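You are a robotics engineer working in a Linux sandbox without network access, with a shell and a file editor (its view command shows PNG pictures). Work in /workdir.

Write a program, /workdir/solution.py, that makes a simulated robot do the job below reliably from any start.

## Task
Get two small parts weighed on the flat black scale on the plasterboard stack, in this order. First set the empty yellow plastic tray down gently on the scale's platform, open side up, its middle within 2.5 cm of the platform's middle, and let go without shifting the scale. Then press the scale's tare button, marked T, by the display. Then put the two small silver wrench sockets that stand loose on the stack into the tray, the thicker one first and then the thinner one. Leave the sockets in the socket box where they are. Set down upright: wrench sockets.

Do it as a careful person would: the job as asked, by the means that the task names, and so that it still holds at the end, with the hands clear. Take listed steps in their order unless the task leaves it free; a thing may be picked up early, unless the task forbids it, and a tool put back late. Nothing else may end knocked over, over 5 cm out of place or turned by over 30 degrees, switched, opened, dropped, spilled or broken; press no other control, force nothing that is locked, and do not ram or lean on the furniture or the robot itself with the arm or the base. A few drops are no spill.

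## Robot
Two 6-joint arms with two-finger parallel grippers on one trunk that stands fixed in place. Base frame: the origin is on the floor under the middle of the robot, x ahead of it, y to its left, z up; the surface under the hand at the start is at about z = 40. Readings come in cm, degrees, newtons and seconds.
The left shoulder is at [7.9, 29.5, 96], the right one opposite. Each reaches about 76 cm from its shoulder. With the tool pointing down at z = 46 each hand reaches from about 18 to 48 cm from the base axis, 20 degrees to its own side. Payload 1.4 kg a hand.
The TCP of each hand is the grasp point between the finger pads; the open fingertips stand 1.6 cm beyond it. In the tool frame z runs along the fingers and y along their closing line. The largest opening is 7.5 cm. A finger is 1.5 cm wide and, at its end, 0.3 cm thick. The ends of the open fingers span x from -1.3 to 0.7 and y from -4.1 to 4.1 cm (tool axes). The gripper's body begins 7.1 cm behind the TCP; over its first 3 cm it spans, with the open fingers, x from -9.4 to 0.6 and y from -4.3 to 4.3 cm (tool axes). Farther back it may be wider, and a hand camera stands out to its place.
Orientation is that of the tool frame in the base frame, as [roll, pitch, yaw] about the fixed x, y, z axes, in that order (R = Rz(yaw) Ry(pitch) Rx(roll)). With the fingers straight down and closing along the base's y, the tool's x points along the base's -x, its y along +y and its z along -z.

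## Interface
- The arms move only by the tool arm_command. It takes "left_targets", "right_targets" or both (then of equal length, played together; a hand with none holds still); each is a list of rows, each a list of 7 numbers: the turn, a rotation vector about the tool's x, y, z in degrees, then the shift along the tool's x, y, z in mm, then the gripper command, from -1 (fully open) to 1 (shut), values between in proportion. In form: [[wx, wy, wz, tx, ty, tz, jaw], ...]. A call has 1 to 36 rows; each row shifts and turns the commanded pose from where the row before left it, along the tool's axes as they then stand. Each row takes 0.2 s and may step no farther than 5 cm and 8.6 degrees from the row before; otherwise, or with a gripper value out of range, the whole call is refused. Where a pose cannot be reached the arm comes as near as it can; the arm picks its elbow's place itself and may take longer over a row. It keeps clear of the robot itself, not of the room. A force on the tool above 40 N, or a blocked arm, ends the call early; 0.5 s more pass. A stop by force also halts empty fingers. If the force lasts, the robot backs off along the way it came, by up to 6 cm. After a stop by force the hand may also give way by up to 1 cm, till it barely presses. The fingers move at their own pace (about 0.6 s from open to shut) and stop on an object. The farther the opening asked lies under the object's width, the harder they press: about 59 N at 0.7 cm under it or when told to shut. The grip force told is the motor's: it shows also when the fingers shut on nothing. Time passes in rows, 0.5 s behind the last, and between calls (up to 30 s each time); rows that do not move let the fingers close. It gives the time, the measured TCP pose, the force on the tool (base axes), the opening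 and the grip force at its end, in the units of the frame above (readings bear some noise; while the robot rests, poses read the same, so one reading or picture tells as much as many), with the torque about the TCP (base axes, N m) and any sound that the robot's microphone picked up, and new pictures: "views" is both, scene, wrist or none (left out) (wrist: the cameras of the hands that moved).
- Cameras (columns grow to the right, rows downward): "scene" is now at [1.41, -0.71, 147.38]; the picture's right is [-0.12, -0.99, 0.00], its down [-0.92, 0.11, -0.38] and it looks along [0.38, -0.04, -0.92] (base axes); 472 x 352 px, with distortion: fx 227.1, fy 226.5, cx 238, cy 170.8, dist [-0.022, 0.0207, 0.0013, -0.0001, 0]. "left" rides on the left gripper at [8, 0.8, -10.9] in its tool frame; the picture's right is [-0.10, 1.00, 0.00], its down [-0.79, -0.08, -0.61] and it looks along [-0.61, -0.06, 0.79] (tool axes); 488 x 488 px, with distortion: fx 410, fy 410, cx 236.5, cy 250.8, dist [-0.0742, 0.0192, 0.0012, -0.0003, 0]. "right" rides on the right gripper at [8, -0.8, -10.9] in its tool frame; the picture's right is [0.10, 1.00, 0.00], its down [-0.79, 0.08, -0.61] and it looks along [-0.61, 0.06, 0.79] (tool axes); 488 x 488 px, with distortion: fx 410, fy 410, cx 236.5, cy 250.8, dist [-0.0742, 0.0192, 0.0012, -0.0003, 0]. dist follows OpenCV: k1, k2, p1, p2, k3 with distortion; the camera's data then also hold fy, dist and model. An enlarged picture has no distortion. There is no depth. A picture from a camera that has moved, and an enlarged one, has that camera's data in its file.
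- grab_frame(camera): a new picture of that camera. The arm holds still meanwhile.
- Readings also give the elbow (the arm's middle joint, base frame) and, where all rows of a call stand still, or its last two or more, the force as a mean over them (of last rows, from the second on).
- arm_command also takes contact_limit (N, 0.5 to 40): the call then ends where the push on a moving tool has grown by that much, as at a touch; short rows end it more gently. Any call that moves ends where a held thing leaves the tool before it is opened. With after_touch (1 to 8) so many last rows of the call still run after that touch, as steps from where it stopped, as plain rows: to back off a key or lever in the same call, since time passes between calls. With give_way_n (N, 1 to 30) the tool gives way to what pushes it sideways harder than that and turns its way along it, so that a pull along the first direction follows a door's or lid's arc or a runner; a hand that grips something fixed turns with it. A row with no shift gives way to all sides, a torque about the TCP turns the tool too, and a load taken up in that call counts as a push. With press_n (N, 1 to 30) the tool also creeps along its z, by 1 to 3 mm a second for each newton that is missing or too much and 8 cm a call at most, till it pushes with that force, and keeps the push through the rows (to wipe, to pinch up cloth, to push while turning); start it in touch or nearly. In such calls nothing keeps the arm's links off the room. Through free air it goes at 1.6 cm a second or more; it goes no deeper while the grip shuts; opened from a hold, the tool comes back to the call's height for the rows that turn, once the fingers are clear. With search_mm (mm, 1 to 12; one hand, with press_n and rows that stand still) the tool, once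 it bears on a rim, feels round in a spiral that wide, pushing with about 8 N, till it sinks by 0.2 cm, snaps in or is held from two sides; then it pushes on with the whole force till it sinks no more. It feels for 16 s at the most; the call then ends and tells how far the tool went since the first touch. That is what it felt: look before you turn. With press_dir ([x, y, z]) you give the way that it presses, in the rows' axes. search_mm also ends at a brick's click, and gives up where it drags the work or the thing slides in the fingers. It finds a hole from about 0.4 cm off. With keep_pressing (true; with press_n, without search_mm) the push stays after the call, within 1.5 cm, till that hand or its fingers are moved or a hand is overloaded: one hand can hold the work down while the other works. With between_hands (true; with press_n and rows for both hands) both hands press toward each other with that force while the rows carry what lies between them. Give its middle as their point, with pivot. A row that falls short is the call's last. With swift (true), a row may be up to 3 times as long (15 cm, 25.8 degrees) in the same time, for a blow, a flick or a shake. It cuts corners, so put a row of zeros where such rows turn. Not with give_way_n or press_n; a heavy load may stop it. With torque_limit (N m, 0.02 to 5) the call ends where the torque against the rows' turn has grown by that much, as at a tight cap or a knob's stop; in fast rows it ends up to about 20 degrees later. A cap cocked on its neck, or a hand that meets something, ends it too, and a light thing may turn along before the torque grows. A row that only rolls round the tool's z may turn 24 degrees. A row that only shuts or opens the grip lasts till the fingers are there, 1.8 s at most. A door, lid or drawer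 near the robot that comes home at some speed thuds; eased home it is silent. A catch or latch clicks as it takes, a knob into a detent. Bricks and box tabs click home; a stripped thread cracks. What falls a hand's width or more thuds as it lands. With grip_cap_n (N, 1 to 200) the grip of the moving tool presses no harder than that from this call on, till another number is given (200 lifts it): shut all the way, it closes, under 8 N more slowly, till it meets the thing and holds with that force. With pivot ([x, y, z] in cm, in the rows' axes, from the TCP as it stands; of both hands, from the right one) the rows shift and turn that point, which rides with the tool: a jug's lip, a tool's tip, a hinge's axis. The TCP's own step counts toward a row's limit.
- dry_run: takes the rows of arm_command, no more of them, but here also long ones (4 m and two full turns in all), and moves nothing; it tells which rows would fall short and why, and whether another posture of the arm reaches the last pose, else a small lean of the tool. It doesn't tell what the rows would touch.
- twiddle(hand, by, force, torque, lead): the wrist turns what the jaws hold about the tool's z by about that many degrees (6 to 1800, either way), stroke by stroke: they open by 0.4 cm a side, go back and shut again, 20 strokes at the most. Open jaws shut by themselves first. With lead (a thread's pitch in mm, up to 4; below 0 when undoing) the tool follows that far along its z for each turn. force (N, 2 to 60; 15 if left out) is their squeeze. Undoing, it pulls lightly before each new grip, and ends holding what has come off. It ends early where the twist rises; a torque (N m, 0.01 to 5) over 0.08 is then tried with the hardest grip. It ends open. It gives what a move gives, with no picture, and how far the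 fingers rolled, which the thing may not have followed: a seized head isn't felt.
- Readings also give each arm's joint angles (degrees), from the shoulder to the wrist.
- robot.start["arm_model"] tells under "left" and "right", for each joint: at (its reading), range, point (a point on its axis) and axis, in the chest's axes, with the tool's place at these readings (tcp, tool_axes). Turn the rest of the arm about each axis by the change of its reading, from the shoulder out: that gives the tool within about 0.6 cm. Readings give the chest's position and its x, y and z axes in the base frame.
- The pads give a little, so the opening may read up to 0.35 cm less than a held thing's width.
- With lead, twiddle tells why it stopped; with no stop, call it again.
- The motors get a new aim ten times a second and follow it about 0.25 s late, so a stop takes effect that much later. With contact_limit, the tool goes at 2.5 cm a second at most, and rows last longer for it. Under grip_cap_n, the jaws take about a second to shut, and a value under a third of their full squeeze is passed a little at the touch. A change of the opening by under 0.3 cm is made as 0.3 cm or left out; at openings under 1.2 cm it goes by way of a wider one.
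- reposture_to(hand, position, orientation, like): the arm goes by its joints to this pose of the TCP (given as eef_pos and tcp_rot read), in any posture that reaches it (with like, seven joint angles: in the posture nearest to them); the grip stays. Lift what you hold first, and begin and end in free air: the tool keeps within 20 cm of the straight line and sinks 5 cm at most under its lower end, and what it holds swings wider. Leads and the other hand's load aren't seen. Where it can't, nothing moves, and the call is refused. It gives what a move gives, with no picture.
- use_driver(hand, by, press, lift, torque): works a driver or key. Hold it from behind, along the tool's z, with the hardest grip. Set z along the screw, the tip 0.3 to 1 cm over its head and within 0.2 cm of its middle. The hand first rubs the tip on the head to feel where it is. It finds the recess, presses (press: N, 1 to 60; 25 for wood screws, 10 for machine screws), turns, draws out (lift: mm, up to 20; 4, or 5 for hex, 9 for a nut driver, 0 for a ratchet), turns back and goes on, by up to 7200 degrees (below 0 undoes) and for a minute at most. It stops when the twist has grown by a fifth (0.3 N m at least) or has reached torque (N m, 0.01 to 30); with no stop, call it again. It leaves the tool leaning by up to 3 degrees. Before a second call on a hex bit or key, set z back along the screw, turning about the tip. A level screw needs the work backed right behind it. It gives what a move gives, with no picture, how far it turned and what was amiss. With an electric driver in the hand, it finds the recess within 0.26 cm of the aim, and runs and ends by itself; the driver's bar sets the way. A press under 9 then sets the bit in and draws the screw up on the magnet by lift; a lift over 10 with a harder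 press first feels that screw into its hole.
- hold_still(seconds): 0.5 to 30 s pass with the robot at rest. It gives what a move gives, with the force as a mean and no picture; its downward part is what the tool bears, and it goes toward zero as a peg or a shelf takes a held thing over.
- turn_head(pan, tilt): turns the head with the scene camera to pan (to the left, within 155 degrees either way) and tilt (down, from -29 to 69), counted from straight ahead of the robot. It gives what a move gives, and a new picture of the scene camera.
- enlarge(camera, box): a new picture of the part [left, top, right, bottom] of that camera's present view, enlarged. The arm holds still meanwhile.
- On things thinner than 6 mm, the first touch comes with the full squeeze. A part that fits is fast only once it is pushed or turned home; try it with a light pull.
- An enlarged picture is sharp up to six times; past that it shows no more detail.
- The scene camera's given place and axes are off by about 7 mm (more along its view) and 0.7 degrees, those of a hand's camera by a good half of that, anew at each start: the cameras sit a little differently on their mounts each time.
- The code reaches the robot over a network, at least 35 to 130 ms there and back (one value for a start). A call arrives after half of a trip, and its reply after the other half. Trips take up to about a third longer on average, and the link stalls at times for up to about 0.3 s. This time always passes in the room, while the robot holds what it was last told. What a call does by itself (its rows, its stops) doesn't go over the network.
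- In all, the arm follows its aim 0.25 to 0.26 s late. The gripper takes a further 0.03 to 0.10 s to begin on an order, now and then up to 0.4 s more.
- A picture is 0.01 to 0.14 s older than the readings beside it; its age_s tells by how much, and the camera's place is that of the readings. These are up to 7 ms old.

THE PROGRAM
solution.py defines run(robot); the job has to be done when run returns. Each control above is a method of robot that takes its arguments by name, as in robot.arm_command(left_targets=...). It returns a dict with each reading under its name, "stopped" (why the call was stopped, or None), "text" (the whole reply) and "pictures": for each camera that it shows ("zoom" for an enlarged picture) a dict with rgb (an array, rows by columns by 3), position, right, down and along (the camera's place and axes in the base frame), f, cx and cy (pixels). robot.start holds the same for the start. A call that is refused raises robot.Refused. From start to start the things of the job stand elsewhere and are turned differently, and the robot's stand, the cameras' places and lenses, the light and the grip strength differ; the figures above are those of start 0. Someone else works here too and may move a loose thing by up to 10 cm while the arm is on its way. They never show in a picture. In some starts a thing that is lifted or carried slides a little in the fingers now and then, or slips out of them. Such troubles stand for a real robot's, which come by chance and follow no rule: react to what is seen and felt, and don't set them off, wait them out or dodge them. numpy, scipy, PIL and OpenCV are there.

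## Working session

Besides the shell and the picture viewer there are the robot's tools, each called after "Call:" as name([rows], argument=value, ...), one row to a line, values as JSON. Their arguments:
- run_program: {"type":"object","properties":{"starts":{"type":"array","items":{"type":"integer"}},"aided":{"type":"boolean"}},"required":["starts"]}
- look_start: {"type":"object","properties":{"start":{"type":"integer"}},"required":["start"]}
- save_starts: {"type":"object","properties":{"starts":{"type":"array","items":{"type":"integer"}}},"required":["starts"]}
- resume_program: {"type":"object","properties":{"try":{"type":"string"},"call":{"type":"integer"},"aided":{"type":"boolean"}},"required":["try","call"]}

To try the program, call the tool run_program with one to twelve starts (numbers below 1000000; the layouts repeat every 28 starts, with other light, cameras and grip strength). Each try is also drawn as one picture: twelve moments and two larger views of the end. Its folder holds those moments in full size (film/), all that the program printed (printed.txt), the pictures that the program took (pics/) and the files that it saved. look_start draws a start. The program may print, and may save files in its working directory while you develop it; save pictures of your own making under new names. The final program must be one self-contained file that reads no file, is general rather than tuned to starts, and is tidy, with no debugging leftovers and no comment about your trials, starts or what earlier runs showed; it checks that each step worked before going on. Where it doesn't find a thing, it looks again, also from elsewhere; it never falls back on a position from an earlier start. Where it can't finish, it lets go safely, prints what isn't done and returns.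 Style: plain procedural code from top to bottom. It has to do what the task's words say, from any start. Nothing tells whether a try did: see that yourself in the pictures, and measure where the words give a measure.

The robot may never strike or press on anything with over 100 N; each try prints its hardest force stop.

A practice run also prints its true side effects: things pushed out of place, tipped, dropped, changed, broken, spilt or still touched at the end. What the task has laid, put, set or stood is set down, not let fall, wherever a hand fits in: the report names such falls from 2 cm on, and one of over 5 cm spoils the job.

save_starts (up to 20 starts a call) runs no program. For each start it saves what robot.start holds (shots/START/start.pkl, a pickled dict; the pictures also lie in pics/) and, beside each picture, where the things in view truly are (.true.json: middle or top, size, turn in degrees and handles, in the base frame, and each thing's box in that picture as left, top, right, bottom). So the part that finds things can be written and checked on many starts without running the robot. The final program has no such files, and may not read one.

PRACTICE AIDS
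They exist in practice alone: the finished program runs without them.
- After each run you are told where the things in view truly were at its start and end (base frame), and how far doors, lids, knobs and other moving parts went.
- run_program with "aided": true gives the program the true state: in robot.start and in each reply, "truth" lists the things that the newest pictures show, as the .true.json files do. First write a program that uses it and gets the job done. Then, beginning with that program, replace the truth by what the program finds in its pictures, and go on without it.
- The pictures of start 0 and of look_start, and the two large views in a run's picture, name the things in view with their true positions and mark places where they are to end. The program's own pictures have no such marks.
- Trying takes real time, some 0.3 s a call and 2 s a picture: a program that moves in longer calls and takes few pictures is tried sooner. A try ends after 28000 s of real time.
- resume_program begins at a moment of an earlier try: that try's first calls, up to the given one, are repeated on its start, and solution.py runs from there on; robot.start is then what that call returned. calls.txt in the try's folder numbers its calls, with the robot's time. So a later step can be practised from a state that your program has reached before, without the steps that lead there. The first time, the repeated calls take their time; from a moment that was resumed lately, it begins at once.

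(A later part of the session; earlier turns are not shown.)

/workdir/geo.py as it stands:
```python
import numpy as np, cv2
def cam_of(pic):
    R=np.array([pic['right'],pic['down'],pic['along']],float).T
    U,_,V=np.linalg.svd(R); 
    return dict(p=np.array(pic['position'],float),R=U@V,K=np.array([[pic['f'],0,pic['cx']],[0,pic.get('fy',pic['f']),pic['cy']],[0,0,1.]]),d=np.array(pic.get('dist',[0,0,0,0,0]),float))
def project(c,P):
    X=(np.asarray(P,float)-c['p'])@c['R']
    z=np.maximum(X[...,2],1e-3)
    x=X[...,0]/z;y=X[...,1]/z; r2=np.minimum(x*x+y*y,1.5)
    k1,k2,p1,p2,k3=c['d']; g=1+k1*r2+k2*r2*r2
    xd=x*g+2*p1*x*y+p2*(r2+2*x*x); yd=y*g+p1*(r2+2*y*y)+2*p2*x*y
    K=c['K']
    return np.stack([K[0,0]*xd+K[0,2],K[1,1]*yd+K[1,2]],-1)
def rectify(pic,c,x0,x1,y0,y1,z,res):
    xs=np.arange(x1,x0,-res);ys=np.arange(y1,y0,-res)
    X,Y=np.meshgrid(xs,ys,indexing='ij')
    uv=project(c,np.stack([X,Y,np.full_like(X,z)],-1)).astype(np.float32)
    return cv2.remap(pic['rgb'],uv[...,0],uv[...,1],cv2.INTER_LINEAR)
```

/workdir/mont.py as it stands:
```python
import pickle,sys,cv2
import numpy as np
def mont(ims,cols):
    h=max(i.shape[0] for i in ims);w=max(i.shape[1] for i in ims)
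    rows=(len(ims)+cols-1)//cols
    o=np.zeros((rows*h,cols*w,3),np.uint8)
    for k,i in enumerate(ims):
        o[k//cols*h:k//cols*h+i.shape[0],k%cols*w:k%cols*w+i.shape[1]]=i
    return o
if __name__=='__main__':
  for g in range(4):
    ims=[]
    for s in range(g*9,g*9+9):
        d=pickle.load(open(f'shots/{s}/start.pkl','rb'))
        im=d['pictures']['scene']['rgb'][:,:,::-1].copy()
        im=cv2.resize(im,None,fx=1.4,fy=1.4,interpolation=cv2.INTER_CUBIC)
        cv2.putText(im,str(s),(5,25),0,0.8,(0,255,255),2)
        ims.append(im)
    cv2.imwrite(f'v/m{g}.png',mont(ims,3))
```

Call:
run_program(starts=[0,6], aided=true)

```text
start 0: the program ran to its end; ended at 51 s after 58 calls; force stops 0; side effects: none; picture: runs/005_start0/film.png
truly, at the start (base frame, cm): tees tray middle [51.5, -28.3, 42.2], turned -178.0 degrees; mixing scale pan top [49.0, 3.2, 41.8], turned -178.0 degrees; mixing scale tare button middle [43.3, 13.4, 41.9], slid to -0.0 (shut 0.0, open 0.2); wrench socket middle [44.6, 21.2, 41.3], turned -104.0 degrees; tees tray top [51.5, -28.3, 40.3], turned -178.0 degrees; wrench socket middle [33.1, 24.5, 41.3], turned 109.0 degrees; mixing scale middle [49.0, 5.0, 40.9], turned -178.0 degrees; grey wire offcut middle [52.9, 37.7, 40.7]; twin and earth drum middle [44.2, 49.0, 45.5], turned -150.0 degrees
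truly, at the end (base frame, cm): tees tray middle [51.5, -28.3, 42.2], turned -178.0 degrees; mixing scale pan top [49.0, 3.2, 41.8], turned -178.0 degrees; mixing scale tare button middle [43.3, 13.4, 41.9], slid to -0.0 (shut 0.0, open 0.2); wrench socket middle [44.6, 21.2, 41.3], turned -104.0 degrees; tees tray top [51.5, -28.3, 40.3], turned -178.0 degrees; wrench socket middle [33.1, 24.5, 41.3], turned 109.0 degrees; battery pack middle [53.4, -57.9, 43.8], turned -176.0 degrees; mixing scale middle [49.0, 5.0, 40.9], turned -178.0 degrees
truly, parts that move: mixing scale tare button slides from 0 (shut) to 2 (open) mm: -0 at the start, -0 to -0 on the way, -0 at the end; bare grinder spindle turns from 0 (shut) to 360 (open) degrees: -0 at the start, -0 to -0 on the way, -0 at the end

start 6: the program ran to its end; ended at 43 s after 48 calls; force stops 0; side effects: none; picture: runs/005_start6/film.png
truly, at the start (base frame, cm): tees tray middle [57.3, -25.1, 42.2], turned -178.0 degrees; mixing scale pan top [49.1, 3.2, 41.8], turned -178.0 degrees; mixing scale tare button middle [43.3, 13.4, 41.9], slid to -0.0 (shut 0.0, open 0.2); wrench socket middle [47.0, 19.0, 41.3], turned 180.0 degrees; tees tray top [57.3, -25.1, 40.3], turned -178.0 degrees; wrench socket middle [36.4, 17.5, 41.3], turned 16.0 degrees; mixing scale middle [49.0, 5.0, 40.9], turned -178.0 degrees; battery pack middle [53.4, -57.9, 43.8], turned -176.0 degrees; grey wire offcut middle [52.9, 37.7, 40.7]; twin and earth drum middle [44.2, 49.0, 45.5], turned -150.0 degrees; angle grinder middle [69.3, -56.3, 46.0], turned -176.0 degrees
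truly, at the end (base frame, cm): tees tray middle [57.3, -25.1, 42.2], turned -178.0 degrees; mixing scale pan top [49.1, 3.2, 41.8], turned -178.0 degrees; mixing scale tare button middle [43.3, 13.4, 41.9], slid to -0.0 (shut 0.0, open 0.2); wrench socket middle [47.0, 19.0, 41.3], turned 180.0 degrees; tees tray top [57.3, -25.1, 40.3], turned -178.0 degrees; wrench socket middle [36.4, 17.5, 41.3], turned 16.0 degrees; twin and earth drum middle [44.2, 49.0, 45.5], turned -150.0 degrees; battery pack middle [53.4, -57.9, 43.8], turned -176.0 degrees; grey wire offcut middle [52.9, 37.7, 40.7]
truly, parts that move: mixing scale tare button slides from 0 (shut) to 2 (open) mm: -0 at the start, -0 to -0 on the way, -0 at the end; black tool case lid turns from 0 (shut) to 105 (open) degrees: -0 at the start, -0 to -0 on the way, -0 at the end; angle grinder switch slides from 0 (shut) to 12 (open) mm: 0 at the start, 0 to 0 on the way, 0 at the end; bare grinder spindle turns from 0 (shut) to 360 (open) degrees: -0 at the start, -0 to -0 on the way, -0 at the end
```

```bash
cd /workdir; sed -n '3,22p' runs/005_start6/out.txt | cut -c1-170; cat > an5.py <<'E'
import pickle,cv2,numpy as np
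from mont import mont
L=pickle.load(open('runs/005_start0/log.pkl','rb'));M=pickle.load(open('runs/005_start6/log.pkl','rb'))
f=lambda l,s=.8:cv2.resize(l['pic']['rgb'][:,:,::-1],None,fx=s,fy=s,interpolation=cv2.INTER_AREA)
ims=[f(l) for l in L[2:7]]+[f(l) for l in M[2:7]]+[f(l) for l in [M[9],M[10],M[12],M[13],M[14]]]
cv2.imwrite('v/a.png',mont(ims,5))
g=lambda l:np.clip((l['pic']['rgb'][:,:,::-1]/255.)**.6*255,0,255).astype(np.uint8)
cv2.imwrite('v/b.png',mont([g(l) for l in L[-4:]]+[g(L[1]),g(M[15])],3))
E
python3 an5.py
```

```text
send 4.3 None [29.67, 44.84, 71.57] lag [0.33 0.16 0.43] [-0.1 -0.6 -0.4] F [-1.0, 0.0, -1.6] w 7.51 0.1 [-28  38   0 123  20  90 -27]
    ["left joints allow a turn about the tool's z of: [90.0, -150.0]"]
send 8.6 None [40.69, 20.68, 54.71] lag [-0.04  0.02 -0.25] [0.4 0.2 0.5] F [-1.1, 0.9, 4.5] w 7.51 0.1 [ 15  74   0 117 -40  89   0]
    ["left joints allow a turn about the tool's z of: [120.0, -120.0]"]
send 9.5 None [41.0, 20.68, 54.61] lag [-0.39  0.05 -0.4 ] [0.2 0.6 0.2] F [-1.2, 1.3, 3.6] w 7.51 0.1 [ 15  75   0 116 -39  90   0]
    ["left joints allow a turn about the tool's z of: [120.0, -120.0]"]
send 10.7 None [43.82, 19.93, 49.73] lag [-0.45  0.04 -0.57] [ 0.1  0.9 -0.1] F [-1.7, 0.3, 4.7] w 7.51 0.1 [ 15  86   0 101 -36  90   0]
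    ["left joints allow a turn about the tool's z of: [120.0, -120.0]"]
send 11.5 None [43.3, 19.99, 48.99] lag [-0.37  0.03 -0.39] [-0.   0.6 -0. ] F [-1.8, -0.1, 5.8] w 7.51 0.0 [ 15  87   0 100 -35  90   0]
    ["left joints allow a turn about the tool's z of: [120.0, -120.0]"]
send 12.3 None [43.32, 19.97, 49.02] lag [-0.32  0.03 -0.25] [-0.1  0.3  0. ] F [-0.1, 0.1, 1.3] w 7.51 0.1 [ 15  87   0 100 -35  90   0]
    ["left joints allow a turn about the tool's z of: [120.0, -120.0]"]
send 13.7 None [45.45, 19.37, 46.56] lag [-0.49  0.18 -0.49] [0.2 0.7 0.1] F [-3.0, 1.8, 5.8] w 7.51 0.1 [ 15  93   0  90 -31  90   0]
    ["left joints allow a turn about the tool's z of: [120.0, -120.0]"]
send 14.5 None [44.79, 19.58, 46.0] lag [-0.32  0.14 -0.41] [0.  0.7 0.1] F [-1.5, 0.7, 2.6] w 7.51 0.0 [ 15  94   0  90 -32  90   0]
    ["left joints allow a turn about the tool's z of: [120.0, -120.0]"]
send 15.4 None [45.15, 19.6, 46.07] lag [-0.51  0.09 -0.41] [ 0.   0.8 -0.1] F [-2.8, -0.2, 1.5] w 7.51 0.0 [ 15  94   0  89 -31  90   0]
    ["left joints allow a turn about the tool's z of: [120.0, -120.0]"]
send 16.2 None [45.07, 19.49, 46.05] lag [-0.62  0.15 -0.39] [0.  0.8 0. ] F [0.7, -0.7, 1.0] w 7.51 0.0 [ 15  94   0  89 -31  90   0]
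    ["left joints allow a turn about the tool's z of: [120.0, -120.0]"]
```

View /workdir/v/a.png

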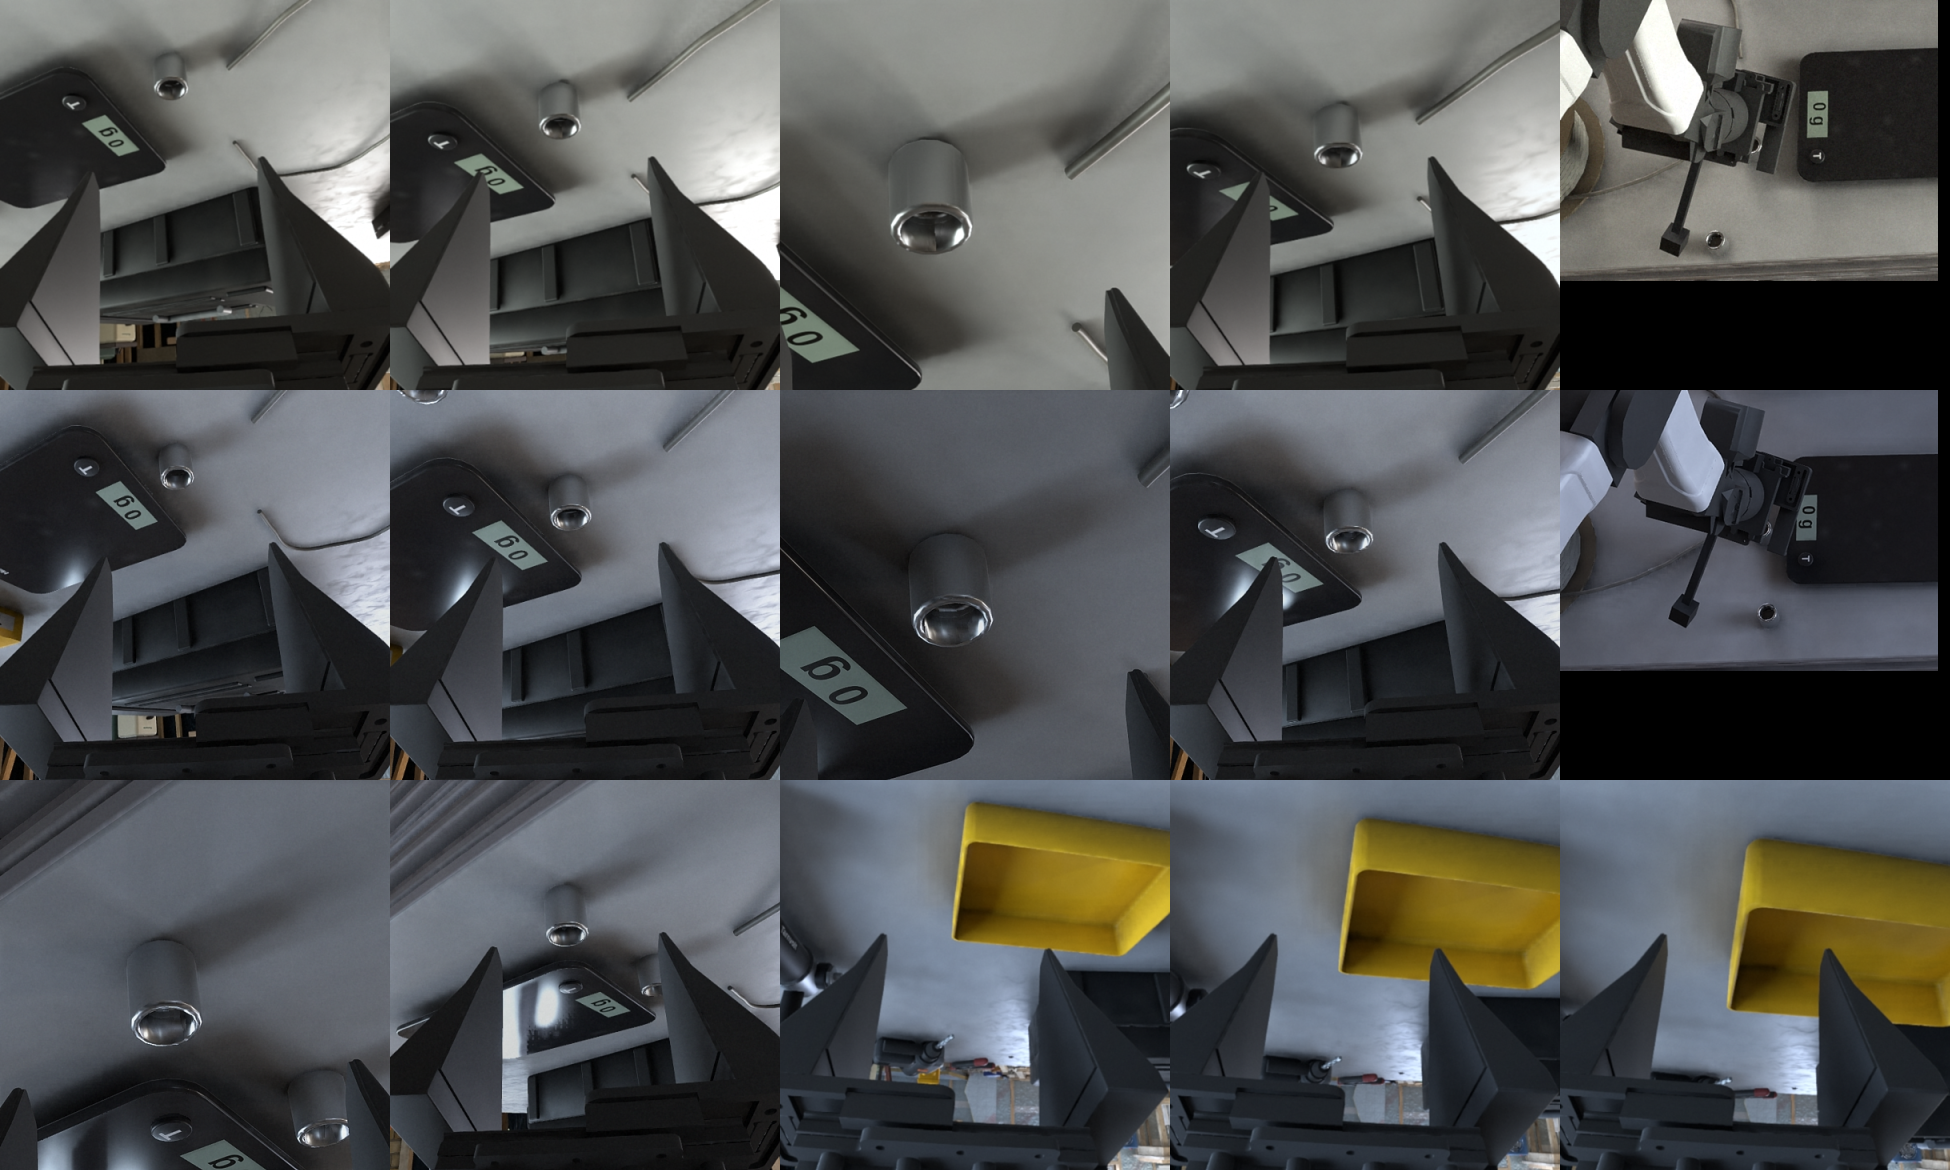

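View /workdir/v/b.png

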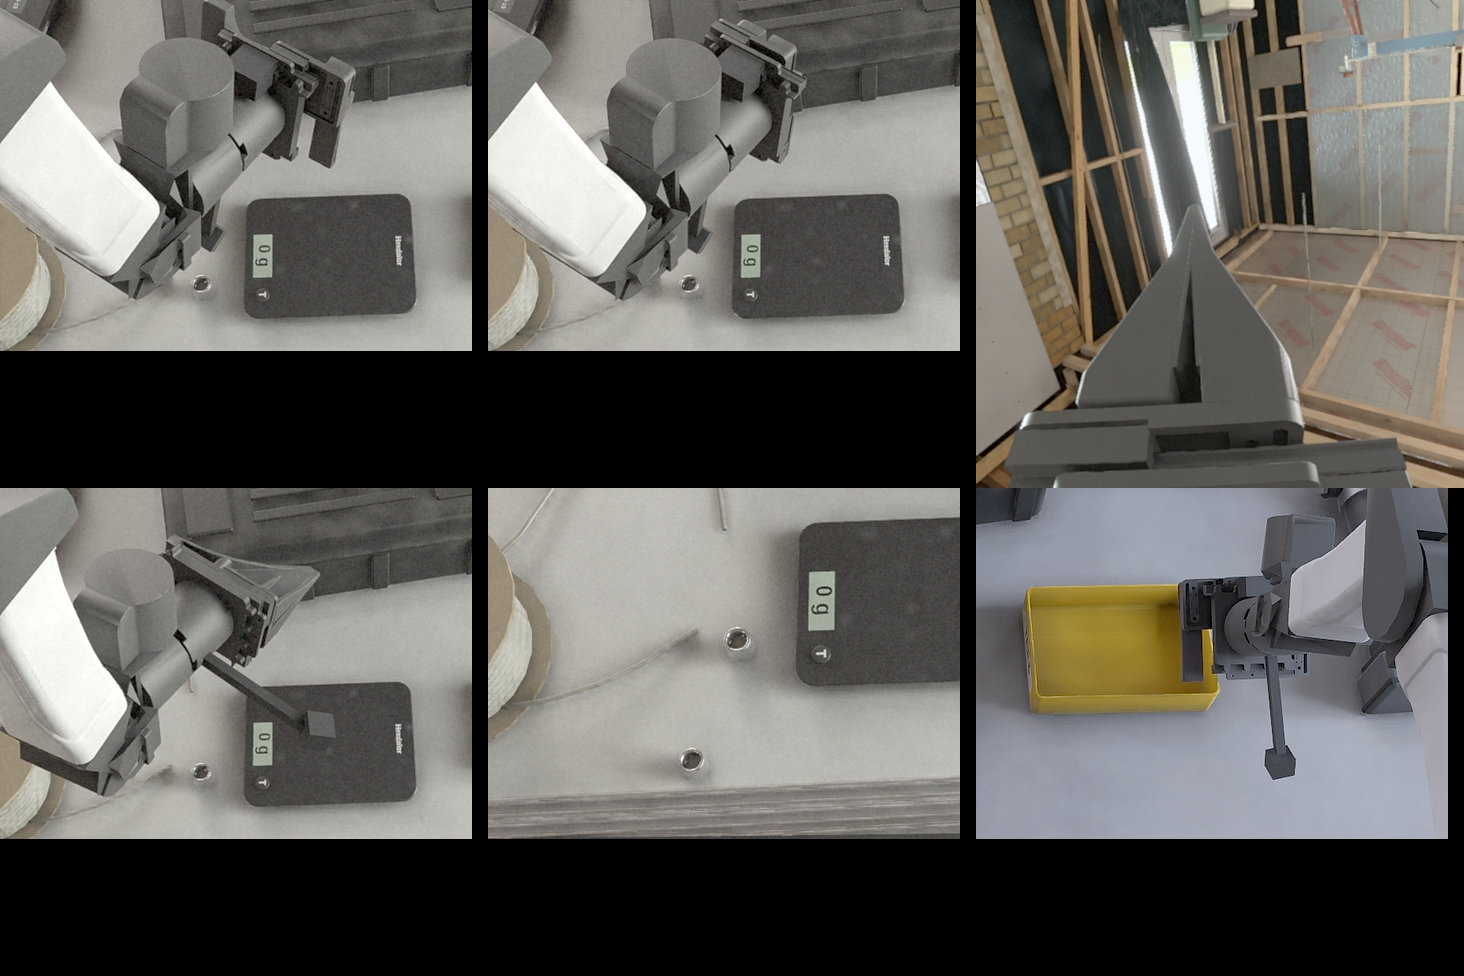

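```bash
cd /workdir; cat > an6.py <<'E'
import pickle,cv2,numpy as np,sys
from geo import *
from mont import mont
from scipy.spatial.transform import Rotation as Rot
res={}
for h in ('left','right'):
  for sy in (-1,1):
    A=[];crops=[];cams=[]
    for s in range(40):
        d=pickle.load(open(f'shots/{s}/start.pkl','rb'))
        pic=d['pictures'][h];c=cam_of(pic)
        Rt=Rot.from_euler('xyz',d[h+'_tcp_rot'],degrees=True).as_matrix();p=np.array(d[h+'_eef_pos'])
        ct=dict(c);ct['p']=Rt.T@(c['p']-p);ct['R']=Rt.T@c['R'];cams.append(ct)
        u,v=np.int32(project(ct,[0.3,3.85*sy,1.6]))
        g=cv2.GaussianBlur(cv2.cvtColor(pic['rgb'],cv2.COLOR_RGB2GRAY).astype(np.float32),(0,0),.7)
        w=g[v-35:v+45,u-35:u+35]
        bg=np.median(w[:8]);fg=np.percentile(w,10)
        if bg<90 or w[:8].min()<.7*bg: continue
        m=(w<(bg+fg)/2).astype(np.uint8)
        n,lab,stt,_=cv2.connectedComponentsWithStats(m)
        k=1+stt[1:,4].argmax(); ys,xs=np.nonzero(lab==k); y0=ys.min()
        if y0<3 or (ys==y0+6).sum()>16 or (ys==y0+6).sum()<6 or (ys==y0+20).sum()>32: continue
        x0=xs[ys<=y0+2].mean()
        A.append([u-35+x0,v-35+y0])
        crops.append((cv2.getRectSubPix(g,(161,161),(float(A[-1][0]),float(A[-1][1])+60))-fg)/(bg-fg))
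    A=np.array(A);print(h,sy,len(A),A.mean(0).round(1),A.std(0).round(1))
    ct['p']=np.mean([c['p'] for c in cams],0);U,_,V=np.linalg.svd(np.mean([c['R'] for c in cams],0));ct['R']=U@V
    res[h,sy]=(A.mean(0),np.median(crops,0),ct)
pickle.dump(res,open('tips.pkl','wb'))
def ray(c,uv):
    x=cv2.undistortPoints(np.array(uv,float).reshape(-1,1,2),c['K'],c['d'])[:,0]
    return np.c_[x,np.ones(len(x))]@c['R'].T
for k,(a,m,c) in res.items():
    r=ray(c,a)[0]; print(k,'apex on z=1.6',(c['p']+r*(1.6-c['p'][2])/r[2]).round(2))
    o=[];i=[]
    for dv in (2,5,10,15,20,30,40,50,60,80):
        row=m[20+dv]; xs=np.nonzero(row<.55)[0]
        segs=np.split(xs,np.nonzero(np.diff(xs)>1)[0]+1); xs=max(segs,key=len)
        l,rr=xs[0]-.5,xs[-1]+.5
        if k[1]>0: l,rr=rr,l
        r=ray(c,[a[0]-80+l,a[1]+dv])[0]; o.append((c['p']+r*(0.6-c['p'][0])/r[0])[1:].round(2).tolist())
        r=ray(c,[a[0]-80+rr,a[1]+dv])[0]; i.append((c['p']+r*(3.75*k[1]-c['p'][1])/r[1])[[0,2]].round(2).tolist())
    print('  outer(y,z)',o);print('  inner(x,z)',i)
cv2.imwrite('v/a.png',cv2.resize(np.hstack([np.clip(v[1]*200+20,0,255).astype(np.uint8) for v in res.values()]),None,fx=2,fy=2,interpolation=cv2.INTER_CUBIC))
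E
python3 an6.py
```

```text
left -1 3 [122.4 207.3] [5.6 7.6]
left 1 30 [344.4 192.6] [7.1 7.1]
right -1 20 [127.1 189.5] [11.2  5.9]
right 1 18 [345.8 208.7] [6.4 6.3]
('left', -1) apex on z=1.6 [ 0.68 -4.07  1.6 ]
  outer(y,z) [[-4.27, 1.63], [-4.3, 1.43], [-4.37, 1.11], [-4.44, 0.8], [-4.46, 0.5], [-4.56, -0.07], [-4.68, -0.6], [-4.76, -1.11], [-4.93, -1.57], [-5.45, -2.41]]
  inner(x,z) [[0.87, 1.11], [0.74, 1.12], [0.5, 1.17], [0.25, 1.22], [0.07, 1.17], [-0.31, 1.07], [-0.54, 0.77], [-0.85, 0.57], [-1.08, 0.28], [-12.55, 11.55]]
('left', 1) apex on z=1.6 [0.51 3.87 1.6 ]
  outer(y,z) [[3.96, 1.3], [4.02, 1.09], [4.07, 0.75], [4.13, 0.42], [4.18, 0.11], [4.29, -0.48], [4.38, -1.03], [4.56, -1.56], [4.78, -2.06], [5.05, -2.95]]
  inner(x,z) [[0.28, 1.89], [0.17, 1.87], [-0.02, 1.82], [-0.3, 1.93], [-0.49, 1.88], [-0.88, 1.78], [-1.15, 1.52], [-1.42, 1.26], [-1.69, 0.99], [-2.1, 0.33]]
('right', -1) apex on z=1.6 [ 0.66 -3.91  1.6 ]
  outer(y,z) [[-4.05, 1.54], [-4.11, 1.32], [-4.13, 0.98], [-4.22, 0.64], [-4.27, 0.32], [-4.37, -0.28], [-4.47, -0.84], [-4.67, -1.38], [-4.88, -1.89], [-5.12, -2.79]]
  inner(x,z) [[0.6, 1.59], [0.41, 1.71], [0.23, 1.66], [-0.04, 1.77], [-0.23, 1.72], [-0.6, 1.62], [-0.87, 1.37], [-1.25, 1.26], [-1.64, 1.16], [-1.93, 0.34]]
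('right', 1) apex on z=1.6 [0.63 3.9  1.6 ]
  outer(y,z) [[4.07, 1.54], [4.1, 1.35], [4.17, 1.03], [4.24, 0.73], [4.27, 0.43], [4.4, -0.13], [4.49, -0.66], [4.65, -1.15], [5.8, -1.5], [5.41, -2.43]]
  inner(x,z) [[0.55, 1.57], [0.42, 1.58], [0.16, 1.63], [-0.1, 1.69], [-0.29, 1.64], [-0.61, 1.44], [-0.93, 1.23], [-1.16, 0.93], [-1.48, 0.72], [-1.94, 0.12]]
```

View /workdir/v/a.png

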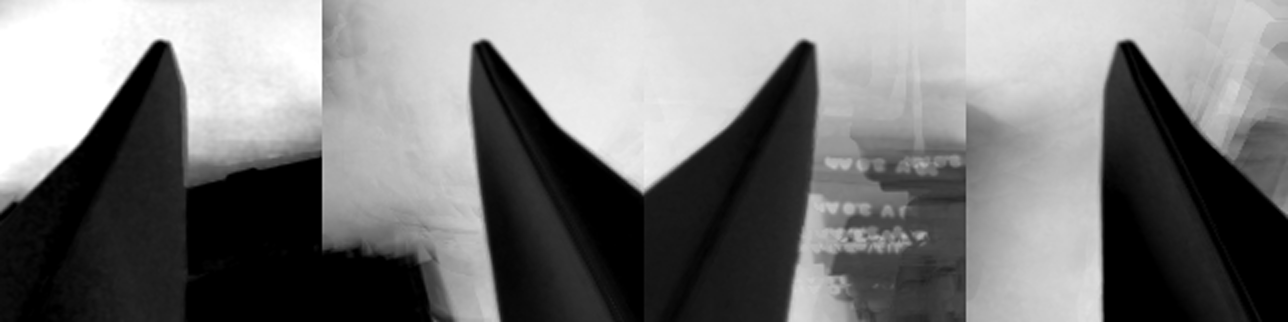

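```bash
cd /workdir; cat > an7.py <<'E'
import pickle,cv2,numpy as np
from mont import mont
L=pickle.load(open('runs/005_start0/log.pkl','rb'));M=pickle.load(open('runs/005_start6/log.pkl','rb'))
ims=[];gs=[]
for l,(u,v),w in ((L[4],(187,245),100),(M[4],(215,250),100),(M[9],(205,265),100),(L[5],(210,170),50),(L[1],(250,153),25),(L[1],(205,273),25)):
    im=l['pic']['rgb'][v-w:v+w,u-w:u+w,::-1]
    g=np.log(cv2.GaussianBlur(cv2.cvtColor(im,cv2.COLOR_BGR2GRAY).astype(np.float32),(0,0),1.0)+10)
    gm=np.hypot(cv2.Sobel(g,-1,1,0),cv2.Sobel(g,-1,0,1))/8
    ims.append(cv2.resize(im,(300,300),interpolation=cv2.INTER_CUBIC))
    gs.append(cv2.cvtColor(cv2.resize(np.clip(np.sqrt(gm)*700,0,255).astype(np.uint8),(300,300),interpolation=cv2.INTER_CUBIC),cv2.COLOR_GRAY2BGR))
cv2.imwrite('v/a.png',mont(ims+gs,6))
E
python3 an7.py
```

```text
(no output)
```

View /workdir/v/a.png

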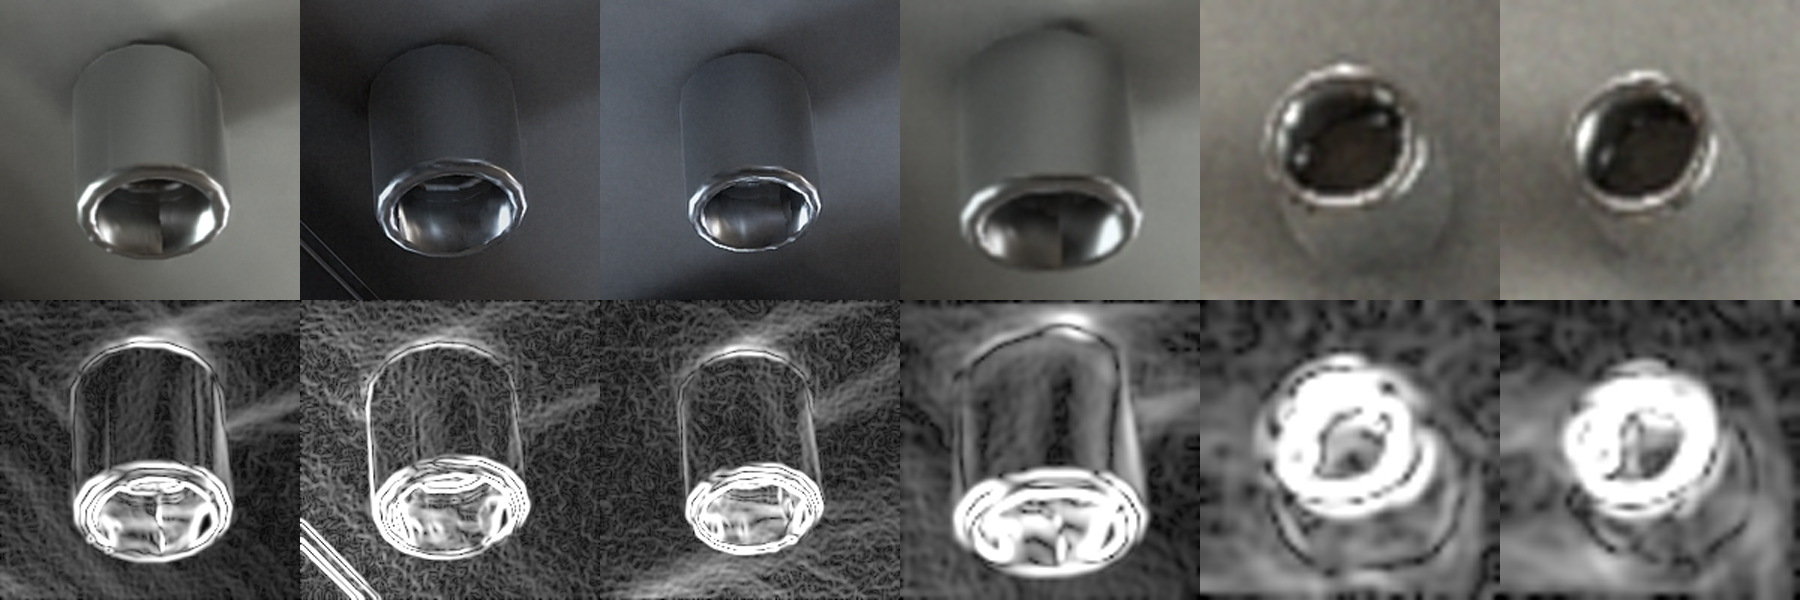

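```bash
cd /workdir; cat > an8.py <<'E'
import json,cv2,numpy as np
from geo import *
# rectify the wrist zoom of display and button by the display's corners
im=cv2.imread('runs/003_start0/pics/030_zoom.png')
g=cv2.cvtColor(im,cv2.COLOR_BGR2GRAY)
m=(g>110).astype(np.uint8);m[:,330:]=0
c=max(cv2.findContours(m,cv2.RETR_EXTERNAL,cv2.CHAIN_APPROX_NONE)[0],key=cv2.contourArea)
q=cv2.approxPolyDP(c,6,True)[:,0].astype(np.float32);print(q)
q=q[np.argsort(np.arctan2(*(q-q.mean(0)).T[::-1]))]
W=np.float32([[-3,-1.2],[-3,1.2],[3,1.2],[3,-1.2]])
H=cv2.getPerspectiveTransform(q,W*50+np.float32([450,150]))
o=cv2.warpPerspective(im,H,(800,300))
t=(cv2.cvtColor(o,cv2.COLOR_BGR2GRAY)>140)[110:190,140:220]
ys,xs=np.nonzero(t);print('T x',(xs.min()+140-450)/50,(xs.max()+141-450)/50,'y',(ys.min()+110-150)/50,(ys.max()+111-150)/50,t.sum(1)[t.any(1)]/50)
d=(cv2.cvtColor(o,cv2.COLOR_BGR2GRAY)<80)[95:205,305:595]
ys,xs=np.nonzero(d);print('text',(xs.min()+305-450)/50,(xs.max()+306-450)/50,(ys.min()+95-150)/50,(ys.max()+96-150)/50)
cv2.imwrite('v/a.png',np.clip((o/255.)**.6*255,0,255).astype(np.uint8))
E
python3 an8.py
```

```text
[[292. 167.]
 [208. 183.]
 [249. 373.]
 [321. 361.]]
T x -5.9 -5.0 y -0.8 0.42 [0.12 0.1  0.06 0.06 0.08 0.74 0.76 0.78 0.76 0.76 0.76 0.76 0.74 0.22
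 0.22 0.22 0.22 0.22 0.22 0.22 0.22 0.22 0.22 0.22 0.22 0.22 0.22 0.2
 0.2  0.2  0.2  0.22 0.2  0.2  0.2  0.2  0.2  0.2  0.2  0.2  0.2  0.2
 0.2  0.2  0.2  0.2  0.2  0.2  0.2  0.16]
text -1.4 1.5 -0.98 0.98
```

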